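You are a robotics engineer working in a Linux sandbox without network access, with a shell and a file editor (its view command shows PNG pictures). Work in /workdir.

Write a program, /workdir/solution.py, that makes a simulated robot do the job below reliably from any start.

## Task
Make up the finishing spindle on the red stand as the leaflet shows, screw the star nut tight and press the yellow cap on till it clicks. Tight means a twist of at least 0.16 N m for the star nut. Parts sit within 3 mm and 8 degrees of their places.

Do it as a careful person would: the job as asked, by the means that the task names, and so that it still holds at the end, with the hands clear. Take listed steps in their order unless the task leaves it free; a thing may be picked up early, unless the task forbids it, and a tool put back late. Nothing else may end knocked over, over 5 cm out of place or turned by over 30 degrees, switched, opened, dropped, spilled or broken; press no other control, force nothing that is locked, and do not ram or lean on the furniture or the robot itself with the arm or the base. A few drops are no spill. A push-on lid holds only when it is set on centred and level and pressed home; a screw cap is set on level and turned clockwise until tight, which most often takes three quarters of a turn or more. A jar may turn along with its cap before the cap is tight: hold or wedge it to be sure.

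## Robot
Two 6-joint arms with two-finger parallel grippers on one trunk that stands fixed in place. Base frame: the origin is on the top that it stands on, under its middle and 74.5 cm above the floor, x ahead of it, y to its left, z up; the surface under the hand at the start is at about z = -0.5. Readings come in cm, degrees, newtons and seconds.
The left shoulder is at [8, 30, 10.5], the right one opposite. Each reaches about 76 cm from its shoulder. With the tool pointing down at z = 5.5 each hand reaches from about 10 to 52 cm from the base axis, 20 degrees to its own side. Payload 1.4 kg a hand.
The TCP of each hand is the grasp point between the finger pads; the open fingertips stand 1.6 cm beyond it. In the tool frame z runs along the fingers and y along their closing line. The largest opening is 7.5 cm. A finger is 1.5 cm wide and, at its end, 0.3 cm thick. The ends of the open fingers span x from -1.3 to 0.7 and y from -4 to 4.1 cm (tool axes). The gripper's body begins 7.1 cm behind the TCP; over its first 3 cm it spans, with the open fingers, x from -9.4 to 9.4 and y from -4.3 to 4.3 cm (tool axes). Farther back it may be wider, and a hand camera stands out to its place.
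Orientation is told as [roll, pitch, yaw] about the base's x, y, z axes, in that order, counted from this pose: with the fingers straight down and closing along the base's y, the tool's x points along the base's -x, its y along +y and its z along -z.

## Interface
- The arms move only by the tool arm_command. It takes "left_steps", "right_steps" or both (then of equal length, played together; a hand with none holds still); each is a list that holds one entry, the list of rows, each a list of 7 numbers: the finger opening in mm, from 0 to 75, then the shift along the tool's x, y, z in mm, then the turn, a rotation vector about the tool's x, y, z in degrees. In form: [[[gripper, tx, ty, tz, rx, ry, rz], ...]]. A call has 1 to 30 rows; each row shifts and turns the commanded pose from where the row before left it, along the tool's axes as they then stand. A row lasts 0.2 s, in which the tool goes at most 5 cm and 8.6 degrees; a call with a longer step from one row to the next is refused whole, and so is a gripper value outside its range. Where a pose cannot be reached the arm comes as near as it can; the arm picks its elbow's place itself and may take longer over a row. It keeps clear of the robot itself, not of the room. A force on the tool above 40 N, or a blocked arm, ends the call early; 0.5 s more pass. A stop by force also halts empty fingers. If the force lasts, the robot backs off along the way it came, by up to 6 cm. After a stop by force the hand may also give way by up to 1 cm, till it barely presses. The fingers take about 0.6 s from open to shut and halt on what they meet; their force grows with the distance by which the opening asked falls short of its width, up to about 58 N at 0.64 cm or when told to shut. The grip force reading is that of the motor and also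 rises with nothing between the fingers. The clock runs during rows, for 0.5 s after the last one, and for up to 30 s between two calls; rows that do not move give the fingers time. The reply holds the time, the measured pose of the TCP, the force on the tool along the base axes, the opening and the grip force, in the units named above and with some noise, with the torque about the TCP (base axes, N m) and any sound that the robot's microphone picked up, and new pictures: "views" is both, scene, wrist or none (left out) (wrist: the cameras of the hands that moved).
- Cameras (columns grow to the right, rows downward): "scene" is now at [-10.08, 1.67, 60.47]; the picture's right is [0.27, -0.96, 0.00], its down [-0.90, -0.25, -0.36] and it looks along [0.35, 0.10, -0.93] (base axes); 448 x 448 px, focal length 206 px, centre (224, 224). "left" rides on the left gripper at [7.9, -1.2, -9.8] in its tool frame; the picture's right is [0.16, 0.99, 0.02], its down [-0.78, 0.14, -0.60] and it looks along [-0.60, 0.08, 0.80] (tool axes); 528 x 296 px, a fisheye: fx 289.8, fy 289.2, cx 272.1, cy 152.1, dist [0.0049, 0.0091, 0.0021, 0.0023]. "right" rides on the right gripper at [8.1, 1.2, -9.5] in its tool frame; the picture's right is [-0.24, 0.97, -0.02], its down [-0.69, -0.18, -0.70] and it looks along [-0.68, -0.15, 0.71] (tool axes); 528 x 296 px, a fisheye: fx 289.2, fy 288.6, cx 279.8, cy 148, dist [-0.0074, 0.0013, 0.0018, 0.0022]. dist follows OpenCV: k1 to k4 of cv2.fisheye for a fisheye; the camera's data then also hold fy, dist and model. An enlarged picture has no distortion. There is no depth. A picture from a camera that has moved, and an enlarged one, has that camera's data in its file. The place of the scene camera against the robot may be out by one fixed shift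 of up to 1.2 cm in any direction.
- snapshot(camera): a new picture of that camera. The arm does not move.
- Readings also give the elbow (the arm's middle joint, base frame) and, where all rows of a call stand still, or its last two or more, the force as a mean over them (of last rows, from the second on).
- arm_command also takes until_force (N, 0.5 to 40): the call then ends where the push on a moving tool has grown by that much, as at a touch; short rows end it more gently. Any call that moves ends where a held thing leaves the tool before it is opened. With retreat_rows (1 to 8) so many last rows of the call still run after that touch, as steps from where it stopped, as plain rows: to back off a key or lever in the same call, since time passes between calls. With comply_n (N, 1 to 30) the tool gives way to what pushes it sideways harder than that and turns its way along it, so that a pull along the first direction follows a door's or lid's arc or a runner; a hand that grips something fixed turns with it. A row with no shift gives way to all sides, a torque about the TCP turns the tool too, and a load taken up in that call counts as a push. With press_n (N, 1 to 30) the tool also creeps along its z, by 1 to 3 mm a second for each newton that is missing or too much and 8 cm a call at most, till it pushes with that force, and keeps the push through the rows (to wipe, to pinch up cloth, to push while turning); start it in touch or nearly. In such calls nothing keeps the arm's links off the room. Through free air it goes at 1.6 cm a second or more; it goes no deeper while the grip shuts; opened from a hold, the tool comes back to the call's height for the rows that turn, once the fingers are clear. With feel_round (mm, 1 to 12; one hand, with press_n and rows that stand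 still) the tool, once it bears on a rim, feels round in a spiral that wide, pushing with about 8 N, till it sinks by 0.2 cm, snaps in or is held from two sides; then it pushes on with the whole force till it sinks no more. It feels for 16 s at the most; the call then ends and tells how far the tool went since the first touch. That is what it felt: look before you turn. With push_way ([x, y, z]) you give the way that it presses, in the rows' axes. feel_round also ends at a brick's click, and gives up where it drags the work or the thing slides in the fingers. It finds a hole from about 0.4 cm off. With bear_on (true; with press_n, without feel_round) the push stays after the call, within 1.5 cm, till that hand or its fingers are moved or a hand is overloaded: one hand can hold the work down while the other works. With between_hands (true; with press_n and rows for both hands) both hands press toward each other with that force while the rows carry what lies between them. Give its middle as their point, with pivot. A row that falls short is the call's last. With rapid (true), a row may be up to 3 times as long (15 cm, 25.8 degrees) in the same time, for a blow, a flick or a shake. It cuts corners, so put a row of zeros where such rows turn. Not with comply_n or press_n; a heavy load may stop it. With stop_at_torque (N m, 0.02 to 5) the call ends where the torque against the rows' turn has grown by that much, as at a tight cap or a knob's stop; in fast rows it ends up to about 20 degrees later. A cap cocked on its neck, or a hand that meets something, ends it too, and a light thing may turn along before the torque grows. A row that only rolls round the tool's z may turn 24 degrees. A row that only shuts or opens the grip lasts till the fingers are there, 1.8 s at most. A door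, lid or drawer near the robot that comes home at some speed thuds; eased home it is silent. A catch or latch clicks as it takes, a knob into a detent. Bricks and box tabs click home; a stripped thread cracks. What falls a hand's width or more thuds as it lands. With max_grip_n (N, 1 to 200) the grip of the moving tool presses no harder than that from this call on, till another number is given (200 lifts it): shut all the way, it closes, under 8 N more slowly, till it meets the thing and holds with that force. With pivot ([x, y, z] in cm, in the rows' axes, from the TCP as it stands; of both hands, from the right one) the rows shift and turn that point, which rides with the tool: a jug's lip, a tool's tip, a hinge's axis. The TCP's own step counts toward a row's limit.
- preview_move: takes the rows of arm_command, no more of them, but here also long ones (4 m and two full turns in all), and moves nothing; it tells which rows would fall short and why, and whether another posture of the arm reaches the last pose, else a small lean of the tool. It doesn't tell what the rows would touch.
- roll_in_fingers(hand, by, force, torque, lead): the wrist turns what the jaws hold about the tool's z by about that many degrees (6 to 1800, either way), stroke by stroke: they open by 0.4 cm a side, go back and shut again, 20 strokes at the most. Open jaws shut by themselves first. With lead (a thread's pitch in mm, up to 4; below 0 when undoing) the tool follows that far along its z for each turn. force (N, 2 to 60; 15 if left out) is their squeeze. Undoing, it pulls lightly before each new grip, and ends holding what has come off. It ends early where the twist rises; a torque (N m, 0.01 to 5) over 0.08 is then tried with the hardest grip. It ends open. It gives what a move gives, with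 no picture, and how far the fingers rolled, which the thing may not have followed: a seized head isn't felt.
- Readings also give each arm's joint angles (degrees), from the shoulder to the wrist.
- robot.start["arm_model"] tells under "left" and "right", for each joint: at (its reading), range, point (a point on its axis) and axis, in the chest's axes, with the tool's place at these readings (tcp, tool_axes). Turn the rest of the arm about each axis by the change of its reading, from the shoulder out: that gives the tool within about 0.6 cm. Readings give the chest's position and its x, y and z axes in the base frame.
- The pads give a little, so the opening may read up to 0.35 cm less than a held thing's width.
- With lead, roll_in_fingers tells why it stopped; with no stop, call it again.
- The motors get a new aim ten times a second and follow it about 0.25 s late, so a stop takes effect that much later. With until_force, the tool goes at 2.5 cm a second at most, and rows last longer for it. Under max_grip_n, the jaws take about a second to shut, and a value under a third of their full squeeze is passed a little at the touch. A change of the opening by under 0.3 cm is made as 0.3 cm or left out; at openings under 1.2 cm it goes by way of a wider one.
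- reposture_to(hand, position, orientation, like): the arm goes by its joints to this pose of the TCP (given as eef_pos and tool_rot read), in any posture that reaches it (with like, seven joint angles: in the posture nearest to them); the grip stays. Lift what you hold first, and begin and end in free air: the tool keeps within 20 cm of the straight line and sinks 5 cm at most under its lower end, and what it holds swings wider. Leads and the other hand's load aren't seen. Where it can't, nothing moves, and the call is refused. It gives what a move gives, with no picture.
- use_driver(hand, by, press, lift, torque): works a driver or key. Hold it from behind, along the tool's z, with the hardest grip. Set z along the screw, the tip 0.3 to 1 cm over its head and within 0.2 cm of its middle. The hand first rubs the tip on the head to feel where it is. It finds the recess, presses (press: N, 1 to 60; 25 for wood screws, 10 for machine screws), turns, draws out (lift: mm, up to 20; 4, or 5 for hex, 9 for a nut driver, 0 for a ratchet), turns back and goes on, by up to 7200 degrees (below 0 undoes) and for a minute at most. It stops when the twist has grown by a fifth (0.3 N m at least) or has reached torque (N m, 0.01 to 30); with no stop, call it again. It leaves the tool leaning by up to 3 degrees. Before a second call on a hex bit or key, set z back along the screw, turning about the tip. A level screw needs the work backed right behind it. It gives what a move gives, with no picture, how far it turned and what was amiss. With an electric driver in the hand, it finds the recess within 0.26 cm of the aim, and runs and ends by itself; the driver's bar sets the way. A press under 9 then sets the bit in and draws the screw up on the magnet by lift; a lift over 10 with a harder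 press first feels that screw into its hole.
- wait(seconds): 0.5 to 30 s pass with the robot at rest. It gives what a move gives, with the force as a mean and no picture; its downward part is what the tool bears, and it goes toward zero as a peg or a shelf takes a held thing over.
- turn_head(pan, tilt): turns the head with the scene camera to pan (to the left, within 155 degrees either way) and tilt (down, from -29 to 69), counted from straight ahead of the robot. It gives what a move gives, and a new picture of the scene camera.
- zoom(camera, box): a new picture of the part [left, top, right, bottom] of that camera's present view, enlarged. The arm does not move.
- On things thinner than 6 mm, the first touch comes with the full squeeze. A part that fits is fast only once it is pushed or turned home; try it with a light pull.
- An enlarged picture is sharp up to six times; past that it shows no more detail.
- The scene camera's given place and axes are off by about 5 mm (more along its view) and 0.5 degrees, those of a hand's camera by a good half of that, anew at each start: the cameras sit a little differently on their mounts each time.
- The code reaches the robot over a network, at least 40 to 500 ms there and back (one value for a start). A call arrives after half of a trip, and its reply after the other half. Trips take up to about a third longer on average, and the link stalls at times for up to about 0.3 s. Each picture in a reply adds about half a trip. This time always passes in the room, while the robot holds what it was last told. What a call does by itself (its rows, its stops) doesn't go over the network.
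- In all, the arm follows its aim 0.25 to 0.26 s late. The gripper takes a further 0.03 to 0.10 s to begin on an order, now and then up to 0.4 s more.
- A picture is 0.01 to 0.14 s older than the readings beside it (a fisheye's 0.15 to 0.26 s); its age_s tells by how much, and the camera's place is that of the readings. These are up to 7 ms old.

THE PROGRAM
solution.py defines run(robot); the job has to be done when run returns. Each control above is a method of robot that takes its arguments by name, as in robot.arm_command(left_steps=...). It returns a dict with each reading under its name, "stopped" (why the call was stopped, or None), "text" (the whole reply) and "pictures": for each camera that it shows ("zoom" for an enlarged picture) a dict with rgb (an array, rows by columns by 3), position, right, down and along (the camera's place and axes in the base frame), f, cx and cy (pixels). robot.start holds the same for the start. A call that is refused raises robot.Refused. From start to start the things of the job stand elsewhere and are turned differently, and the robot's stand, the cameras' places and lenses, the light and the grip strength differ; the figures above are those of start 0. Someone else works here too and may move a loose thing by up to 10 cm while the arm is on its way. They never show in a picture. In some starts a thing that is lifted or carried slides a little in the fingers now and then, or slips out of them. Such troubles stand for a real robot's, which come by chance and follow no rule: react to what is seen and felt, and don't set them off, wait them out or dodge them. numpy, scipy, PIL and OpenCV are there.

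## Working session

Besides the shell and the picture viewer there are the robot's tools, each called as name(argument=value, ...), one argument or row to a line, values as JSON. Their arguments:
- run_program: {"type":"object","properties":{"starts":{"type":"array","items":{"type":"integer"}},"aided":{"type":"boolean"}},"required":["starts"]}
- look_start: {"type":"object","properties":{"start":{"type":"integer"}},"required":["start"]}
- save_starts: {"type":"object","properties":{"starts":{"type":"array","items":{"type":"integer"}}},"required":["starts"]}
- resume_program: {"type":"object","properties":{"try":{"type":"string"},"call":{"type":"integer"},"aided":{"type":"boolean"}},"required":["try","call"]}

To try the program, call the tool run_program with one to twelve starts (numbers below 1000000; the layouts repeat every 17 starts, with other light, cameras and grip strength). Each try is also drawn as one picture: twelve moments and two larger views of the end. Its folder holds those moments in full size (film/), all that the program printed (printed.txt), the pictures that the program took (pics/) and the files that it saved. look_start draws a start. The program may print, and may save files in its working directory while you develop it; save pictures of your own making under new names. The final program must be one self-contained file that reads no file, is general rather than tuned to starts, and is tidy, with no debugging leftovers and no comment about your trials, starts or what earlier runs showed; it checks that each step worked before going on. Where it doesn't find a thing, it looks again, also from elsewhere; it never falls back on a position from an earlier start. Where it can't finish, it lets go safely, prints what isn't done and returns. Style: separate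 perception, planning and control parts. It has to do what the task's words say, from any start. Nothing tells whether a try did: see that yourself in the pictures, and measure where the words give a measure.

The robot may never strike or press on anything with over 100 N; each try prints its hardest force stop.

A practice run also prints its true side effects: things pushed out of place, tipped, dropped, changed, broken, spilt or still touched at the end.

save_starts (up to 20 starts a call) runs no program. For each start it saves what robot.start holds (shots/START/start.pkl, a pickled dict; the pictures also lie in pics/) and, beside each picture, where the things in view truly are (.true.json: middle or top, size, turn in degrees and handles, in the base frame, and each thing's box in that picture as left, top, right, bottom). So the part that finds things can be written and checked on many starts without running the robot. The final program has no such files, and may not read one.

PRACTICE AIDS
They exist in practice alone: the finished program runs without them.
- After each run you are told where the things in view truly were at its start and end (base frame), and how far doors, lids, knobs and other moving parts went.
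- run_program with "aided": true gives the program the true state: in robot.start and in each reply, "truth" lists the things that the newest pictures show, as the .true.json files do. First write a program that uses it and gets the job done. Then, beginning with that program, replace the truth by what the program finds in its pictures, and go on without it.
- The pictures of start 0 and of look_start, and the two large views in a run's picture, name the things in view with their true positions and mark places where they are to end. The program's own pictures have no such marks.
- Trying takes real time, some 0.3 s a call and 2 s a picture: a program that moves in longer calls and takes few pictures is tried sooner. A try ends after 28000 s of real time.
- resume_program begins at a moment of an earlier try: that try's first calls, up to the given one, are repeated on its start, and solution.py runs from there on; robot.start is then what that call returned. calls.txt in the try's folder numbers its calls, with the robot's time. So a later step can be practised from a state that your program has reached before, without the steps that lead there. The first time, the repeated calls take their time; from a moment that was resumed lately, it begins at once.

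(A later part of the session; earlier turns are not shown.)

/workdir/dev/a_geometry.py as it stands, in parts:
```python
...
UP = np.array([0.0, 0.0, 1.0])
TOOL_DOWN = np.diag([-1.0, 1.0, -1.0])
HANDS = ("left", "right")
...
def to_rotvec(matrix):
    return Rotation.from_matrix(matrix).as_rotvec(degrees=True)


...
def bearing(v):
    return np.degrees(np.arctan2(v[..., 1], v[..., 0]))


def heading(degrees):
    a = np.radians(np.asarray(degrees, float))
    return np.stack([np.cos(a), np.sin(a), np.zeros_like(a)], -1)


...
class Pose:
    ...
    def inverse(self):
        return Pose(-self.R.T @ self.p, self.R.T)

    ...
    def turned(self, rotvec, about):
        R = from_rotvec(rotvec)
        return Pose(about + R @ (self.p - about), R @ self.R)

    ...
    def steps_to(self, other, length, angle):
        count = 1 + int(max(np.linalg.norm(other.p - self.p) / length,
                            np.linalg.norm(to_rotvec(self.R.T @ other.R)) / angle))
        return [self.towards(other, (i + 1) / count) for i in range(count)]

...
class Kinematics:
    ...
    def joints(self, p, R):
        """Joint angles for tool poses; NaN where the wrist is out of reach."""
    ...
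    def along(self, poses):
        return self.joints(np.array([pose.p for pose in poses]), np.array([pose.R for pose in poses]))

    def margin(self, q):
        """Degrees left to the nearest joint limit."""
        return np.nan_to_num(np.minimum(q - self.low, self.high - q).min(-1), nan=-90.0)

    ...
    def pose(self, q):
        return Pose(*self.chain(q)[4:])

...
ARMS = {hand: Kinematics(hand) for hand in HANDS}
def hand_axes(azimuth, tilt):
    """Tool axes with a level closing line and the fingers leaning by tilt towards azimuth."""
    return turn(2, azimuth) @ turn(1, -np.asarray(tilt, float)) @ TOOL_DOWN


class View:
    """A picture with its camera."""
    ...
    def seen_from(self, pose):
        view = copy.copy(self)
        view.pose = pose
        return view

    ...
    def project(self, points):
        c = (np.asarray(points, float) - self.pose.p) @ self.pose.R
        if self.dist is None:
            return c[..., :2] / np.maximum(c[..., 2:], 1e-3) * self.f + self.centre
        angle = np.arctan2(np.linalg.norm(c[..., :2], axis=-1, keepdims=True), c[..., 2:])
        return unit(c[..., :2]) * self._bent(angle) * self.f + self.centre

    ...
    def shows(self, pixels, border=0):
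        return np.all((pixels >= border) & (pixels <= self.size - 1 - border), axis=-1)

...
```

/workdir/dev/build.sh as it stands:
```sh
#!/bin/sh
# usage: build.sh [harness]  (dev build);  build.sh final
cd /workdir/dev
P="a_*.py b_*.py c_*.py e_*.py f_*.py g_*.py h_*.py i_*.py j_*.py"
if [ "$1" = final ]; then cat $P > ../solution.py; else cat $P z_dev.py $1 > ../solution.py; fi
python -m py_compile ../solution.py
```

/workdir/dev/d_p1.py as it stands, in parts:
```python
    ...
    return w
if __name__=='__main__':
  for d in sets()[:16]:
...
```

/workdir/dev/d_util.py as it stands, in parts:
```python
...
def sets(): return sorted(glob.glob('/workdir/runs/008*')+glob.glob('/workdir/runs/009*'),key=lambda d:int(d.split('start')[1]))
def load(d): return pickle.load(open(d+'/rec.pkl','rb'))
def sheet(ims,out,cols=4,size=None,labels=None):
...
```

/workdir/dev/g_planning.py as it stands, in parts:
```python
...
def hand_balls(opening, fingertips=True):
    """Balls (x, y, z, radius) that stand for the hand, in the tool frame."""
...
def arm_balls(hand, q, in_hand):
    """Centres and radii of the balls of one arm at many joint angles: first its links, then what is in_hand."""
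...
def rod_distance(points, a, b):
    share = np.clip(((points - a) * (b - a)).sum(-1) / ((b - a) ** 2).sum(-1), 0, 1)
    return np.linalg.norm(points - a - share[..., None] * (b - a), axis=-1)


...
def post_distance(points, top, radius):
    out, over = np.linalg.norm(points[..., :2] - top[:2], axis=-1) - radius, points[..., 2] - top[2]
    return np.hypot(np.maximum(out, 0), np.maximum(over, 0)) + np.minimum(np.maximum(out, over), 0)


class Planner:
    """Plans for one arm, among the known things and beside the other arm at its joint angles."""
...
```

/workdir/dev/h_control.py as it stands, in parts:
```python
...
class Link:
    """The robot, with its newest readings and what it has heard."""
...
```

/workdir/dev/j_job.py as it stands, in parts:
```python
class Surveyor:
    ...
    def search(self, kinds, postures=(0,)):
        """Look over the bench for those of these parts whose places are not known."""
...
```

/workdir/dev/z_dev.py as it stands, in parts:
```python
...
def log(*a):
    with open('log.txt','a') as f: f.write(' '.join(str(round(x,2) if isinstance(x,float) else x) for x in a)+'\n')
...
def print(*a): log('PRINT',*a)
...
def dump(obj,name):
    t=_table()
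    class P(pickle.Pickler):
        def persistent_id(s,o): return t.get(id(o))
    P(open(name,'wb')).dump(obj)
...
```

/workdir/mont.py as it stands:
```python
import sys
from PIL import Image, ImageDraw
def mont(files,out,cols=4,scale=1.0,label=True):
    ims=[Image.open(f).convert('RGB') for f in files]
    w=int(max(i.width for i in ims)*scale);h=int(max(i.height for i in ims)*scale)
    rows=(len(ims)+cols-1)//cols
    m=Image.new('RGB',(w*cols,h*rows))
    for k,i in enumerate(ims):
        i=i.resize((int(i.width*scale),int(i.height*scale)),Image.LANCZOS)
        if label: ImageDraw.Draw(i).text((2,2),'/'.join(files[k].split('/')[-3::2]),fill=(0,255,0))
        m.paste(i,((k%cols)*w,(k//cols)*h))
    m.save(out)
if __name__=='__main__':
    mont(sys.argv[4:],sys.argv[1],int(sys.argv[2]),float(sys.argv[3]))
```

```bash
cd /workdir/dev && cat > d_lay.py <<'E'
from d_util import *
for d in sets()[:16]:
    D=load(d)
    print(d.split('start')[1],*['%s(%.0f,%.0f)'%(t['name'].split()[-2 if 'spacer' in t['name'] else -1][:5],*t['centre'][:2]) for t in D['truth']])
E
python d_lay.py
```

```text
0 flang(45,37) drum(-2,17) short(8,15) wheel(70,26) long(29,31) mop(-13,-1) flang(42,3) nut(32,3) cap(22,4) leafl(40,-14) leafl(38,-49)
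1 flang(47,22) drum(20,-25) short(15,22) wheel(26,-49) long(12,-8) mop(19,37) flang(33,-22) nut(36,20) cap(29,11) leafl(58,-6) tin(60,-54) footb(43,70)
2 flang(27,-1) drum(16,-50) short(25,-39) wheel(37,-52) long(20,14) mop(39,20) flang(21,-10) nut(40,-12) cap(12,-1) leafl(58,-11) footb(31,55) platf(30,66) board(31,66) tin(78,41)
3 flang(14,12) drum(15,-8) short(37,22) wheel(14,55) long(25,27) mop(30,-32) flang(31,-9) nut(33,-1) cap(32,38) leafl(58,19) tin(55,-40) tray(14,-62)
4 flang(38,-10) drum(37,-48) short(12,-50) wheel(28,18) long(36,-18) mop(17,-62) flang(36,-35) nut(15,8) cap(27,-2) leafl(56,-16) footb(39,56) platf(40,68) board(41,68) tin(65,-63)
5 flang(29,16) drum(17,-18) short(38,3) wheel(39,-48) long(30,-27) mop(29,32) flang(10,-9) nut(42,-21) cap(8,10) leafl(58,0) footb(31,66) tin(76,54)
6 flang(22,-0) drum(11,15) short(33,31) wheel(44,-55) long(30,12) mop(48,-33) flang(38,-14) nut(30,22) cap(43,-20) leafl(56,-5) footb(21,63) tin(68,-61) tin(79,48)
7 flang(28,23) drum(8,-14) short(26,-3) wheel(33,54) long(31,37) mop(32,-14) flang(36,1) nut(17,3) cap(23,35) leafl(60,16) tin(66,-47)
8 flang(29,11) drum(30,-55) short(13,-24) wheel(24,37) long(16,5) mop(32,-36) flang(31,-23) nut(33,1) cap(12,12) leafl(56,-4) footb(43,61) tin(58,-57) platf(41,73)
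9 flang(20,-14) drum(47,-50) short(10,-1) wheel(30,23) long(38,1) mop(32,-36) flang(17,-26) nut(24,11) cap(24,6) leafl(54,6) tin(67,-46)
11 flang(37,16) drum(26,-27) short(11,-18) wheel(39,37) long(30,39) mop(23,-44) flang(36,-11) nut(25,25) cap(14,2) leafl(55,-15) tin(60,-51) footb(44,70)
12 flang(20,-19) drum(39,-23) short(25,10) wheel(37,47) long(36,3) mop(44,-41) flang(26,-33) nut(15,22) cap(31,8) leafl(58,-10) tin(63,-48) footb(34,72)
13 flang(7,12) drum(30,-30) short(24,-6) wheel(33,29) long(28,-3) mop(5,-50) flang(27,-54) nut(25,8) cap(7,-8) leafl(50,-22) footb(24,58) tin(53,-64) platf(26,69) board(28,68) leafl(81,-16)
14 flang(22,10) drum(19,-25) short(15,-4) wheel(35,40) long(39,4) mop(26,-57) flang(36,-25) nut(35,24) cap(12,-15) leafl(54,-5) tin(64,-55) footb(37,66)
15 flang(33,-20) drum(19,-28) short(44,-40) wheel(25,31) long(2,16) mop(28,-52) flang(29,-13) nut(33,52) cap(34,22) leafl(51,7) tin(66,-43)
16 flang(40,1) drum(26,-46) short(38,-18) wheel(34,30) long(18,-43) mop(21,-65) flang(29,-6) nut(45,6) cap(21,3) leafl(59,-20) footb(40,52) platf(36,62) board(37,62)
```

```bash
cd /workdir && sed -n 1,40p runs/031_start16/calls.txt | cut -c1-110; ls runs/031_start16/pics/*.png | head -32 | xargs -n1 basename | tr '\n' ' '
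```

```text
1 1.3 s turn_head
2 1.7 s zoom
3 3.3 s zoom
4 4.0 s zoom
5 5.2 s reposture_to
6 11.4 s arm_command
7 12.4 s reposture_to
8 18.6 s arm_command
9 18.9 s zoom
10 20.6 s zoom
11 21.2 s zoom
12 21.7 s zoom
13 22.8 s zoom
14 23.8 s zoom
15 24.9 s zoom
16 27.4 s turn_head
17 27.8 s zoom
18 30.9 s turn_head
19 31.3 s zoom
20 33.8 s turn_head
21 34.2 s zoom
22 34.8 s zoom
23 36.8 s turn_head
24 37.2 s zoom
25 39.2 s turn_head
26 39.5 s zoom
27 40.0 s zoom
28 40.4 s zoom
29 40.9 s zoom
30 41.3 s zoom
31 43.8 s turn_head
32 44.2 s zoom
33 44.7 s zoom
34 48.3 s turn_head
35 48.7 s zoom
36 49.1 s zoom
37 55.9 s turn_head
38 56.3 s zoom
39 56.8 s zoom
40 58.6 s preview_move
000_left.png 000_right.png 000_scene.png 001_scene.png 002_zoom.png 003_zoom.png 004_zoom.png 011_zoom.png 012_zoom.png 013_zoom.png 014_zoom.png 015_zoom.png 016_zoom.png 018_zoom.png 019_scene.png 020_zoom.png 021_scene.png 022_zoom.png 023_scene.png 024_zoom.png 025_zoom.png 026_scene.png 027_zoom.png 028_scene.png 029_zoom.png 030_zoom.png 031_zoom.png 032_zoom.png 033_zoom.png 034_scene.png 035_zoom.png 036_zoom.png 
```

```bash
cd /workdir && P=runs/031_start16/pics; python mont.py pics/m.png 3 0.9 $P/019_scene.png $P/021_scene.png $P/026_scene.png $P/018_zoom.png $P/022_zoom.png $P/030_zoom.png
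```

```text
(no output)
```

View /workdir/pics/m.png

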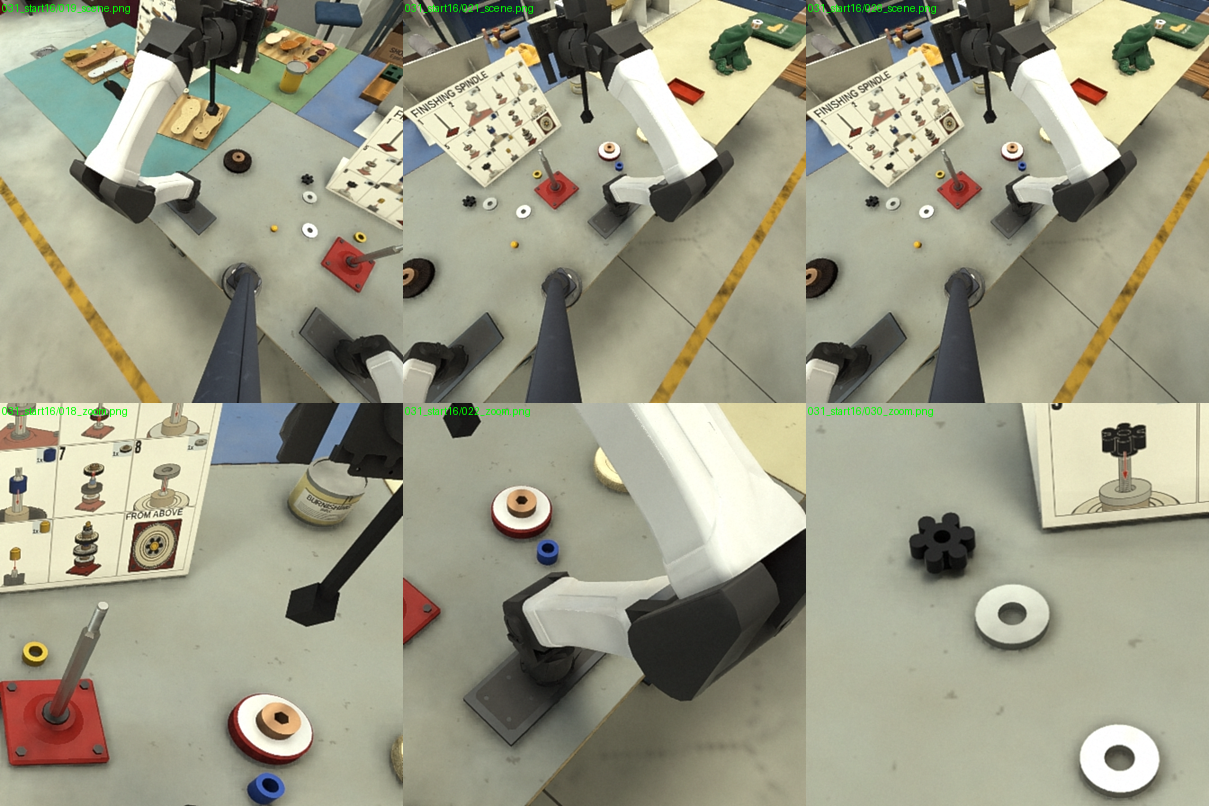

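```bash
cd /workdir && sed -n 277,330p runs/031_start16/calls.txt | awk '{printf "%s:%s ",$1,substr($4,1,4)}'; P=runs/031_start16/pics; ls $P/*.png | xargs -n1 basename | awk -F_ '$1>270 && $1<340' | tr '\n' ' '; grep -n -A25 "===== calico" runs/031_start16/log.txt | cut -c1-140
```

```text
277:turn 278:zoom 279:repo 280:arm_ 281:zoom 282:repo 283:arm_ 284:repo 285:turn 286:zoom 287:zoom 288:zoom 289:zoom 290:turn 291:zoom 292:turn 293:zoom 294:turn 295:zoom 296:zoom 297:turn 298:zoom 299:zoom 300:repo 301:arm_ 302:repo 303:arm_ 304:turn 305:zoom 306:zoom 307:zoom 308:zoom 309:turn 310:zoom 311:turn 312:zoom 313:turn 314:zoom 315:zoom 316:turn 317:zoom 318:zoom 319:repo 320:arm_ 321:zoom 322:repo 323:arm_ 324:repo 325:repo 326:arm_ 327:repo 328:arm_ 329:zoom 330:repo 276_zoom.png 277_scene.png 278_zoom.png 282_zoom.png 284_zoom.png 289_zoom.png 294_zoom.png 296_zoom.png 297_zoom.png 301_zoom.png 311_scene.png 312_zoom.png 313_scene.png 314_zoom.png 317_zoom.png 321_scene.png 322_zoom.png 323_zoom.png 324_zoom.png 325_zoom.png 326_scene.png 327_zoom.png 328_scene.png 329_zoom.png 330_scene.png 331_zoom.png 332_zoom.png 333_scene.png 334_zoom.png 335_zoom.png 295:===== calico mop t462
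296-CHECKPOINT 276
297-  r swing #280 t472 [ 23.03 -37.26  11.46] miss [-0.09  0.14  0.06] g 4.96 lag [-0.41  0.77  0.87  0.83 -0.81  1.07] -+++-+
298-  r swing #283 t480 [ 31.9  -34.8   35.27] miss [-0.09 -0.22 -0.  ] g 4.96 lag [ 0.54 -0.68 -1.03 -1.67  0.65 -1.11] +---+-
299-  l swing #301 t504 [36.93 11.87 39.6 ] miss [-0.17 -0.18  0.16] g 0.0 lag [-0.51  0.71 -1.48  1.43 -1.04 -0.55] -+-+00
300-  r swing #303 t509 [ 37.16 -11.92  39.44] miss [0.06 0.13 0.01] g 4.96 lag [ 0.5   0.76 -1.24  1.28 -0.77 -0.79] ++-+-0
301-  r swing #320 t532 [ 32.27 -30.43  11.5 ] miss [-0.11  0.13  0.08] g 4.96 lag [-0.44  0.85  0.95  0.93  0.05 -0.85] -+++0-
302-  r swing #323 t538 [ 32.05 -34.38  35.12] miss [ 0.06  0.2  -0.16] g 4.96 lag [-0.95 -0.74  0.8  -1.74  0.53  0.88] --+-++
303-  l swing #326 t544 [31.94 35.13 35.28] miss [-0.06  0.54  0.01] g 0.0 lag [ 0.39 -0.45  0.85 -1.27  1.04  0.14] +-+--0
304-  l swing #328 t551 [ 3.48 46.63 11.32] miss [ 0.29 -0.22 -0.11] g 0.0 lag [ 0.24  0.58  0.88  0.89 -0.18  0.45] ++++++
305-  l swing #331 t558 [32.05 34.22 35.38] miss [ 0.06 -0.37  0.11] g 0.0 lag [-0.46 -0.62 -1.1  -1.51 -0.23 -0.89] ------
306-  r swing #335 t568 [ 19.51 -40.51  11.4 ] miss [-0.14 -0.26 -0.01] g 4.96 lag [-0.05  0.48  0.99  0.89 -0.81  1.07] -+++-+
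307-  r swing #339 t577 [ 31.98 -34.64  35.4 ] miss [-0.01 -0.05  0.12] g 4.96 lag [ 0.53 -0.6  -1.28 -1.49  0.36 -0.9 ] +---+-
308-PRINT Trouble: the calico mop is nowhere to be seen.
309-    sight 73 on spindle [0.24 0.31 2.75] lean [-0.22 -0.49] sup 0.08
310-   on_spindle calico mop None
311-  r swing #346 t591 [ 23.13 -37.32  11.38] miss [ 0.01  0.08 -0.02] g 4.96 lag [-0.54  0.68  0.86  1.03 -0.92  1.13] -+++0+
312-  r swing #349 t599 [ 32.08 -34.39  35.35] miss [0.09 0.19 0.07] g 4.96 lag [ 0.76 -0.48 -1.49 -1.03  0.25 -0.88] +-----
313-  l swing #367 t623 [37.09 11.74 39.52] miss [-0.02 -0.3   0.09] g 0.0 lag [-0.36  0.13 -0.45  0.61 -0.85 -0.58] -+-+--
314-  r swing #369 t628 [ 36.93 -11.93  39.68] miss [-0.17  0.11  0.25] g 4.96 lag [ 0.41  1.06 -1.69  1.47  0.08  0.47] ++-+++
315-  r swing #386 t651 [ 32.15 -30.64  11.41] miss [-0.23 -0.08 -0.  ] g 4.96 lag [-0.48  1.3   0.53  1.26  0.14 -0.72] -+++--
316-  r swing #389 t657 [ 31.99 -34.33  35.17] miss [-0.01  0.26 -0.11] g 4.96 lag [-0.82 -0.58  0.66 -1.45  0.46  0.68] --+-++
317-  l swing #392 t663 [31.93 34.88 35.38] miss [-0.06  0.29  0.1 ] g 0.0 lag [ 0.63 -0.41  0.71 -1.16  0.86  0.7 ] +-+--+
318-  l swing #394 t670 [ 3.26 47.16 11.63] miss [0.06 0.31 0.21] g 0.0 lag [ 0.77  0.43  0.99  1.21 -0.18  1.29] ++++++
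319-  l swing #397 t677 [32.03 34.15 34.5 ] miss [ 0.03 -0.43 -0.77] g 0.0 lag [-0.05 -0.35 -1.35 -1.57 -0.17 -0.71] ------
320-  r swing #401 t687 [ 19.38 -40.46  11.37] miss [-0.26 -0.21 -0.04] g 4.96 lag [-0.6   0.65  1.09  0.79 -0.47  0.71] -+++++
```

```bash
cd /workdir && P=runs/031_start16/pics; python mont.py pics/m.png 3 0.9 $P/321_scene.png $P/328_scene.png $P/329_zoom.png $P/325_zoom.png $P/333_scene.png $P/335_zoom.png
```

```text
(no output)
```

View /workdir/pics/m.png

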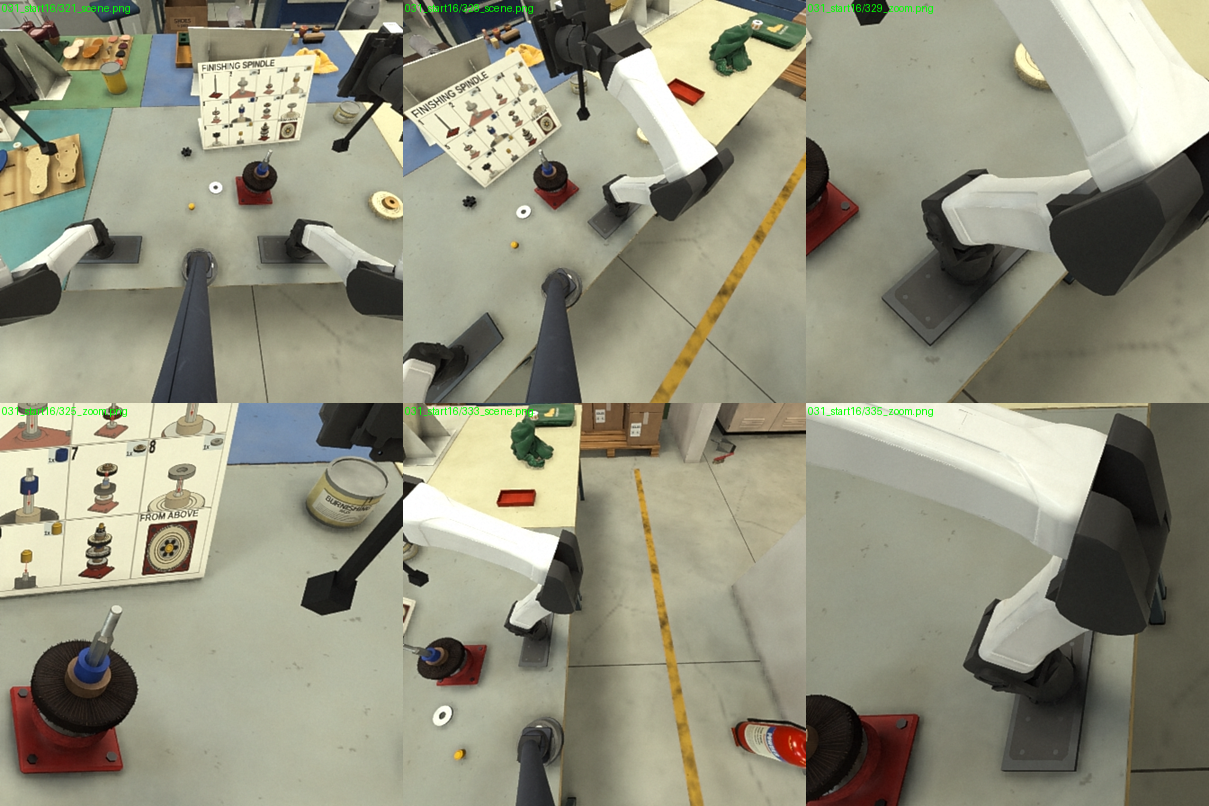

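```bash
cd /workdir && P=runs/031_start16/pics; ls $P/*.png | xargs -n1 basename | awk -F_ '$1>335 && $1<365' | tr '\n' ' '; F=$(ls $P/*.png | awk -F/ '{split($NF,a,"_"); if (a[1]>335 && a[1]<362) print}'); python mont.py pics/m.png 6 0.42 $F
```

```text
340_scene.png 341_zoom.png 342_zoom.png 343_zoom.png 344_zoom.png 345_scene.png 346_zoom.png 347_scene.png 348_zoom.png 349_scene.png 350_zoom.png 351_zoom.png 352_scene.png 353_zoom.png 354_zoom.png 357_zoom.png 
```

View /workdir/pics/m.png

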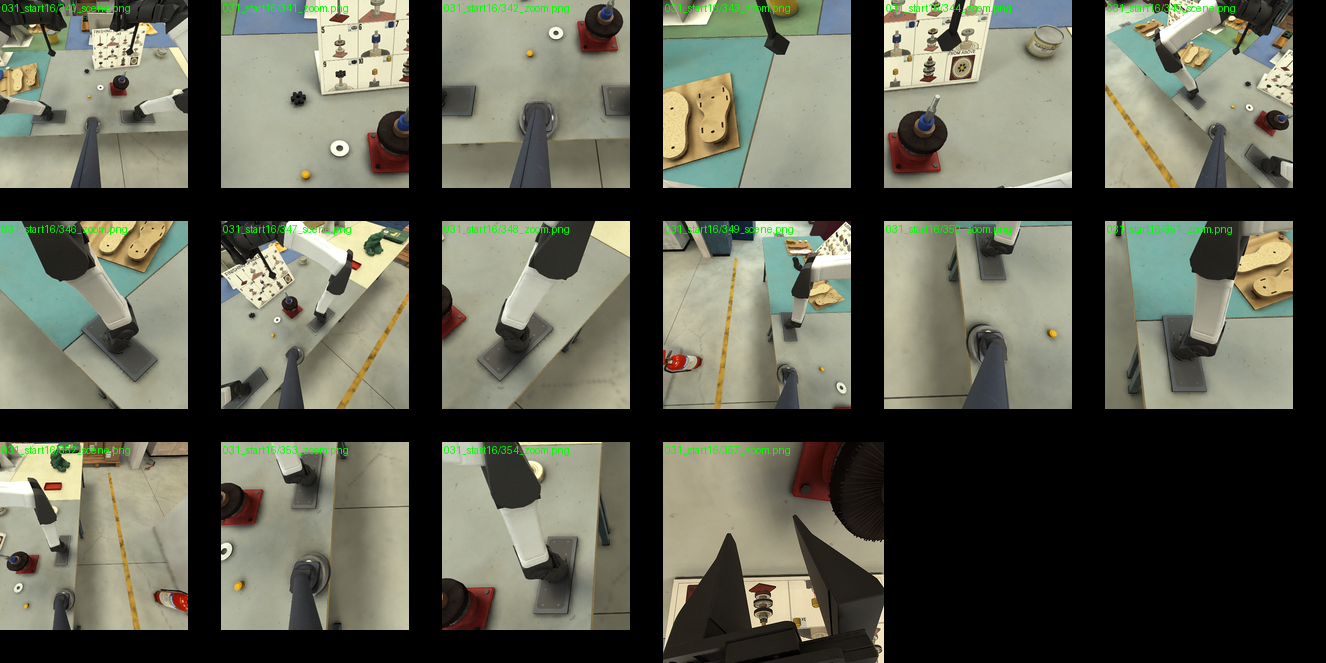

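```bash
cd /workdir/dev && cat > d_cov.py <<'E'
from d_p1 import *
import json
P='/workdir/runs/031_start16/pics/'
def cam(n):
    j=json.load(open(P+'%d_scene.json'%n));j=j.get('camera',j) if 'position' not in j else j;j['rgb']=np.zeros((448,448,3),np.uint8);return View(j)
v0,v90,vm90=cam(340),cam(349),cam(352)
c=(v90.pose.p+vm90.pose.p)/2;print(v0.pose.p,v90.pose.p,vm90.pose.p,c)
def view(pan): return v0.seen_from(v0.pose.turned([0,0,pan],c))
X,Y=np.meshgrid(np.arange(75,-21,-1.),np.arange(10,-86,-1.),indexing='ij');G=np.stack([X,Y,0*X],-1)
def vis(q,pan):
    v=view(pan);ce,r=arm_balls('right',np.array(q,float)*[-1,1,1,1,1,1],hand_balls(5));ok=v.shows(v.project(G))
    for a,b in zip(ce,r): ok&=rod_distance(a,G,v.pose.p)>0.85*b
    return ndimage.binary_erosion(ok,iterations=3,border_value=1)
ims=[];lab=[]
for q in [(10,-40,105,42,0,0),(-10,-40,105,42,0,0),(-40,-40,105,42,0,0),(45,-40,105,42,0,0)]:
    im=np.dstack([vis(q,p) for p in (0,-25,-90)]).astype(np.uint8)*200
    im[(X%20==0)|(Y%20==0)]//=2;im[np.abs(np.hypot(X-6,Y+30)-52)<.6]=255
    ims.append(cv2.resize(im,None,fx=3,fy=3,interpolation=0));lab.append(str(q))
sheet(ims,'m.png',4,None,lab)
E
python d_cov.py
```

```text
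[-8.8 -0.0 61.3] [-16.0   7.2  61.3] [-16.0  -7.2  61.3] [-16.0   0.0  61.3]
```

View /workdir/pics/m.png

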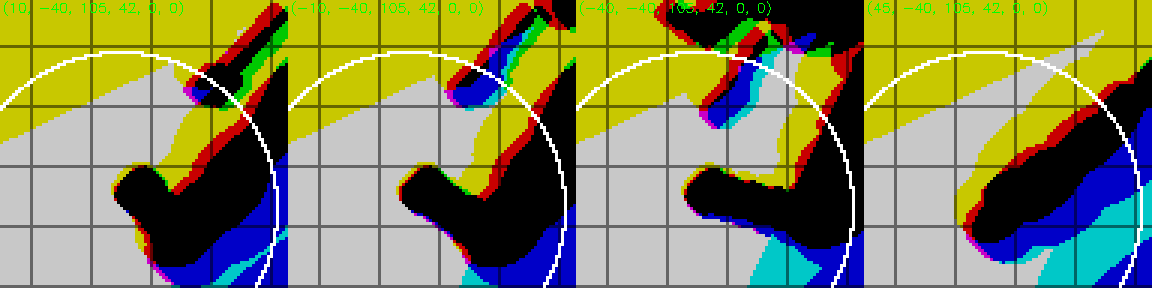

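```bash
cd /workdir && sed -n 303,350p runs/031_start5/log.txt | cut -c1-170
```

```text
===== flange t473
CHECKPOINT 257
    sight 74 #258 off [-0.    0.    0.01] lean [-0.03  0.03] yaw -0.0 (-0.0) sup 0.84
   close_up flange [10.94 -8.7   0.07] yaw 60 like 0.84
    < 259 preview_move every row is in reach
   best_pick True 0.23 left [10.94 -8.7   0.07] tilt 38.0 az -82.73
  l swing #261 t483 [10.09 -2.85  7.54] miss [-0.17  0.58 -0.8 ] g 6.63 lag [-0.61  0.64  0.92  0.95  0.5   0.44] -++++0
    sight 75 #262 off [-0.58 -0.98  0.41] lean [0.26 1.33] yaw 0.0 (0.0) sup 0.75
    cal [ 27.68 -11.18   0.01   5.46] 0.924 [ 1.38  0.16 -1.08  1.37  0.14  1.83  0.78 -0.11 -0.05]
  l move #263 t486 [10.38 -8.83  4.58] miss [0.14 0.03 0.55] g 6.63 lag [-0.67  1.5   1.1  -2.39 -1.   -0.84] -++---
    sight 76 #264 off [-0.08 -0.1  -0.05] lean [0.34 0.99] yaw 0.1 (0.0) sup 0.73
    cal [ 27.64 -11.19   0.     5.44] 0.924 [ 1.33  0.23 -0.65  1.31  0.12  1.86  0.77 -0.59  0.12]
    < 265 arm_command left hand out of reach, approached as far as the arm can: row 1 (row 1: the arm would meet the robot's body; short by 0.8 cm and 0.0 degrees)
PRINT Trouble: the left arm did not finish a move: out of reach.
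  l swing #269 t499 [31.97 34.8  36.  ] miss [-0.02  0.22  0.72] g 6.63 lag [ 0.57 -0.52 -1.13  1.34  1.07  0.69] +--+++
    sight 77 on spindle [-0.38 -0.03 -0.7 ] lean [-0.13  2.75] sup 0.43
   on_spindle flange None
    sight 78 #271 off [-0.    0.    0.01] lean [-0.03  0.03] yaw -0.0 (-0.0) sup 0.84
   close_up flange [10.89 -8.72  0.04] yaw 60 like 0.84
    < 272 preview_move every row is in reach
   best_pick True 0.23 left [10.89 -8.72  0.04] tilt 38.0 az -82.81
  l swing #274 t509 [ 9.91 -3.21  8.11] miss [-0.31  0.23 -0.21] g 6.63 lag [-0.49  1.16  1.17  0.64  0.65 -0.22] -++++-
    sight 79 #275 off [-0.58 -0.77  0.32] lean [0.17 0.9 ] yaw 0.0 (0.0) sup 0.72
    cal [ 27.62 -11.2   -0.01   5.47] 0.924 [ 1.28  0.25 -0.35  1.56  0.06  1.79  0.77 -0.89 -0.3 ]
  l move #276 t512 [10.42 -8.79  3.98] miss [ 0.21 -0.07  0.05] g 6.63 lag [-0.74  1.23  1.03 -1.94 -0.87 -0.13] -++---
    sight 80 #277 off [-0.1  -0.11 -0.08] lean [0.37 0.78] yaw 0.1 (0.0) sup 0.70
    cal [ 27.59 -11.2   -0.02   5.44] 0.923 [ 1.24  0.3  -0.01  1.49  0.04  1.82  0.76 -1.28 -0.14]
    < 278 arm_command left hand out of reach, approached as far as the arm can: row 1 (row 1: the arm would meet the robot's body; short by 0.4 cm and 0.0 degrees)
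PRINT Trouble: the left arm did not finish a move: out of reach.
  l swing #282 t525 [32.15 34.67 35.58] miss [0.16 0.09 0.29] g 6.63 lag [ 0.48 -0.26 -1.56  1.93  0.67  0.51] +--+++
    sight 81 on spindle [-0.4  -0.03 -0.68] lean [-0.11  2.59] sup 0.43
   on_spindle flange None
    sight 82 #284 off [-0.    0.    0.01] lean [-0.03  0.03] yaw -0.0 (-0.0) sup 0.84
   close_up flange [10.85 -8.73  0.03] yaw 60 like 0.84
    < 285 preview_move left hand would fall short: row 4 (row 4: the arm would meet the robot's body; short by 0.4 cm and 0.0 degrees; no clear posture reaches the last p
    < 286 preview_move left hand would fall short: row 3 (row 3: the arm would meet the robot's body; short by 0.4 cm and 0.0 degrees; another posture of the arm reaches 
    < 287 preview_move every row is in reach
   best_pick True 0.53 left [10.85 -8.73  0.03] tilt 38.0 az -102.87
  l swing #290 t537 [12.   -3.78  8.15] miss [-0.04 -0.22 -0.16] g 6.63 lag [-0.6   1.13  0.7  -1.08 -0.96 -0.6 ] -++---
    sight 83 #291 off [-0.58 -0.55  0.19] lean [0.33 0.46] yaw 0.0 (0.0) sup 0.75
    cal [ 27.58 -11.21  -0.02   5.49] 0.923 [ 1.18  0.29  0.17  1.63 -0.06  1.73  0.77 -1.44 -0.4 ]
  l move #292 t540 [10.48 -8.65  3.88] miss [ 0.07 -0.09  0.07] g 6.63 lag [-0.52  0.92  1.23 -1.59  1.03 -0.78] -++-+-
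    sight 84 #293 off [-0.01 -0.16 -0.11] lean [0.22 0.48] yaw 0.1 (0.0) sup 0.70
    cal [ 27.56 -11.21  -0.05   5.5 ] 0.923 [ 1.15  0.24  0.37  1.57 -0.09  1.71  0.81 -1.56 -0.36]
  l move #294 t542 [10.34 -8.57  2.36] miss [-0.04  0.12 -0.11] g 6.63 lag [-0.39  0.75  1.42 -2.14  1.04 -0.84] -++-0-
  l settle #294 t542 [10.34 -8.57  2.36] miss [-0.04  0.12 -0.11] g 6.63 lag [-0.39  0.75  1.42 -2.14  1.04 -0.84] -++-0-
  l move #295 t543 [10.29 -8.72  1.77] miss [-0.08 -0.04  0.1 ] g 6.63 lag [-0.32  1.08  1.   -1.51  0.7  -0.54] -++-0-
  l grip #296 t546 [10.28 -8.73  1.77] miss [-0.09 -0.05  0.1 ] g 4.5 lag [-0.26  1.09  0.98 -1.46  0.84 -0.48] -++-0-
```

```bash
cd /workdir/dev && cat > x7.py <<'E'
import re
def run(robot):
    try:
        link=Link(robot);rng=np.random.default_rng(1);out=[]
        for hand in HANDS:
            kin=ARMS[hand];R=Rotation.from_euler("xyz",robot.start[hand+"_tool_rot"],degrees=True).as_matrix()@TOOL_DOWN
            P0=Pose(np.array(robot.start[hand+"_eef_pos"]),R);q0=kin.joints(P0.p,P0.R);n=0
            while n<220:
                b=rng.uniform(-180,180);z=rng.choice([1.5,1.5,4,8,14,22]);p=rng.uniform(18,26)*heading(b)+z*UP
                e=rng.uniform(0,8)*heading(rng.uniform(-180,180))+z*UP
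                Rr=hand_axes(bearing((p+e)/2-kin.base)+rng.uniform(-70,70),rng.uniform(0,50))
                q=kin.along([Pose(p,Rr),Pose((p+e)/2,Rr)])
                if kin.margin(q).min()<8: continue
                poses=[kin.pose(x) for x in np.linspace(q0,q[0],8)[1:]]+Pose(p,Rr).steps_to(Pose(e,Rr),np.linalg.norm(p-e)/21.5,10)
                rows=[];last=P0
                for x in poses:
                    s=last.inverse()@x;last=x;rows.append([60.,*(10*s.p).tolist(),*to_rotvec(s.R).tolist()])
                n+=1
                try: t=robot.preview_move(**{hand+'_steps':[rows]})['text']
                except robot.Refused as r: t='REF '+str(r)
                out.append((hand,[(x.p,x.R) for x in poses],t))
        pickle.dump(out,open('prev.pkl','wb'))
    except Exception: log(traceback.format_exc())
E
./build.sh x7.py
```

```text
(no output)
```

run_program(
  starts=[5],
  aided=true,
)

```text
start 5: the program ran to its end; ended at 145 s after 440 calls; force stops 0; side effects: none; picture: runs/032_start5/film.png
truly, at the start (base frame, cm): spindle flange middle [29.4, 16.0, -0.3], turned -117.0 degrees; scouring drum middle [16.6, -18.2, 1.1], turned 147.0 degrees; short spacer middle [38.3, 3.2, 0.0], turned 30.0 degrees; bristle wheel middle [38.9, -48.4, 1.1], turned -119.0 degrees; long spacer middle [30.5, -27.1, 0.4], turned -43.0 degrees; calico mop middle [29.1, 32.1, 1.1], turned -6.0 degrees; spindle flange middle [9.8, -9.1, -0.3], turned 32.0 degrees; star nut middle [41.6, -21.3, 0.3], turned 107.0 degrees; thread cap middle [8.2, 9.8, 0.3], turned -66.0 degrees; spindle leaflet middle [58.4, 0.0, 11.6], turned -94.0 degrees; sandal footbed middle [30.8, 65.5, 2.4], turned 4.0 degrees; sole cement tin middle [76.2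, 54.4, 4.5], turned 73.0 degrees
truly, at the end (base frame, cm): spindle flange middle [29.4, 16.0, -0.3], turned -117.0 degrees; scouring drum middle [16.6, -18.2, 1.1], turned 147.0 degrees; short spacer middle [38.3, 3.2, 0.0], turned 30.0 degrees; bristle wheel middle [38.9, -48.4, 1.1], turned -119.0 degrees; long spacer middle [30.5, -27.1, 0.4], turned -43.0 degrees; calico mop middle [29.1, 32.1, 1.1], turned -6.0 degrees; spindle flange middle [9.8, -9.1, -0.3], turned 32.0 degrees; star nut middle [41.6, -21.3, 0.3], turned 107.0 degrees; thread cap middle [8.2, 9.8, 0.3], turned -66.0 degrees; spindle leaflet middle [58.4, 0.0, 11.6], turned -94.0 degrees; sandal footbed middle [30.8, 65.5, 2.4], turned 4.0 degrees; sole cement tin middle [76.2, 54.4, 4.5], turned 73.0 degrees
```

```bash
cd /workdir/dev && cat > d_body.py <<'E'
from d_p1 import *
import re,collections
O=pickle.load(open('../runs/032_start5/prev.pkl','rb'));C=collections.Counter();free=[];hit=[]
for hand,poses,t in O:
    m=re.search(r'\(row (\d+): ([^;]*);',t);C[(re.sub(r'\d','',m[2]),int(m[1])>7) if m else t[:30]]+=1
    q=ARMS[hand].along([Pose(*p) for p in poses]);n=int(m[1])-1 if m else len(q)
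    free+=[(hand,x) for x in q[:n]]
    if m and 'body' in m[2] and n>7: hit.append((hand,q[n]))
print(C)
def balls(L): return np.array([arm_balls(h,q,hand_balls(6))[0] for h,q in L])
r=arm_balls('left',np.zeros(6),hand_balls(6))[1];F,H=balls(free),balls(hit)
def gap(c): return np.minimum(rod_distance(c,*Planner.MAST)-2.8,post_distance(c,3*UP,5.5))-r
if __name__=='__main__':
  g=gap(H);print(np.percentile(g.min(1),[0,10,25,50,75,90,100]))
  for i in np.argsort(-g.min(1))[::6]:
    k=g[i].argmin();print('%.1f'%g[i,k],k,H[i,k],'tcp',ARMS[hit[i][0]].pose(hit[i][1]).p)
E
python d_body.py
```

```text
Counter({("the arm would meet the robot's body", False): 245, ("the arm would meet the robot's body", True): 151, ('the arm would meet the other arm', False): 36, 'every row is in reach': 7, ('the arm would meet the other arm', True): 1})
[-3.8 -0.4  0.2  0.8  1.7  2.5  9.7]
9.7 30 [13.0  8.0  7.6] tcp [18.1  7.8  4.0]
2.9 16 [4.2 1.9 7.3] tcp [6.7 3.9 8.0]
2.5 33 [ 3.0 -8.2  3.3] tcp [ 6.2 -8.5  4.0]
2.4 29 [7.8 3.2 3.3] tcp [11.8  3.4  1.5]
2.0 30 [ 0.8  1.6 17.6] tcp [ 4.8 -1.6 14.0]
1.8 30 [-2.6 -2.8 26.2] tcp [ 1.5 -5.0 22.0]
1.7 13 [ 1.2  3.0 12.6] tcp [5.3 2.3 8.0]
1.6 30 [-0.2 -2.4 18.3] tcp [ 2.7 -6.0 14.0]
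1.5 32 [ 0.9 -0.2 16.0] tcp [7.6 0.6 8.0]
1.3 12 [ 6.5 -3.1  3.5] tcp [10.4 -2.2  1.5]
1.2 51 [3.8 1.9 6.8] tcp [16.4  5.2  1.5]
1.1 33 [3.6 6.3 3.1] tcp [6.5 7.6 4.0]
0.9 30 [-3.0  1.1 26.4] tcp [ 1.5  0.5 22.0]
0.7 51 [ 1.5  1.3 13.6] tcp [13.8  4.9  8.0]
0.7 52 [ 1.9  0.3 12.4] tcp [14.8 -3.1  8.0]
0.5 28 [6.5 0.2 3.6] tcp [8.4 3.6 1.5]
0.4 11 [2.2 5.7 3.9] tcp [5.9 6.6 1.5]
0.3 44 [-2.5 -2.7 21.0] tcp [ 0.7 -1.6 14.0]
0.2 52 [-0.4  3.7 13.2] tcp [ 9.5 -4.8  8.0]
0.2 16 [5.2 3.8 3.1] tcp [8.0 2.3 4.0]
0.0 51 [-0.2  2.5 14.7] tcp [ 3.1 14.3  8.0]
-0.2 13 [-2.8  2.8 18.2] tcp [ 1.6  4.1 14.0]
-0.4 32 [-6.2 -3.5 22.4] tcp [-2.3 -8.5 14.0]
-0.7 52 [-2.2  3.8 11.7] tcp [6.9 0.9 1.5]
-1.5 52 [-6.0  3.0 17.1] tcp [4.5 1.1 8.0]
```

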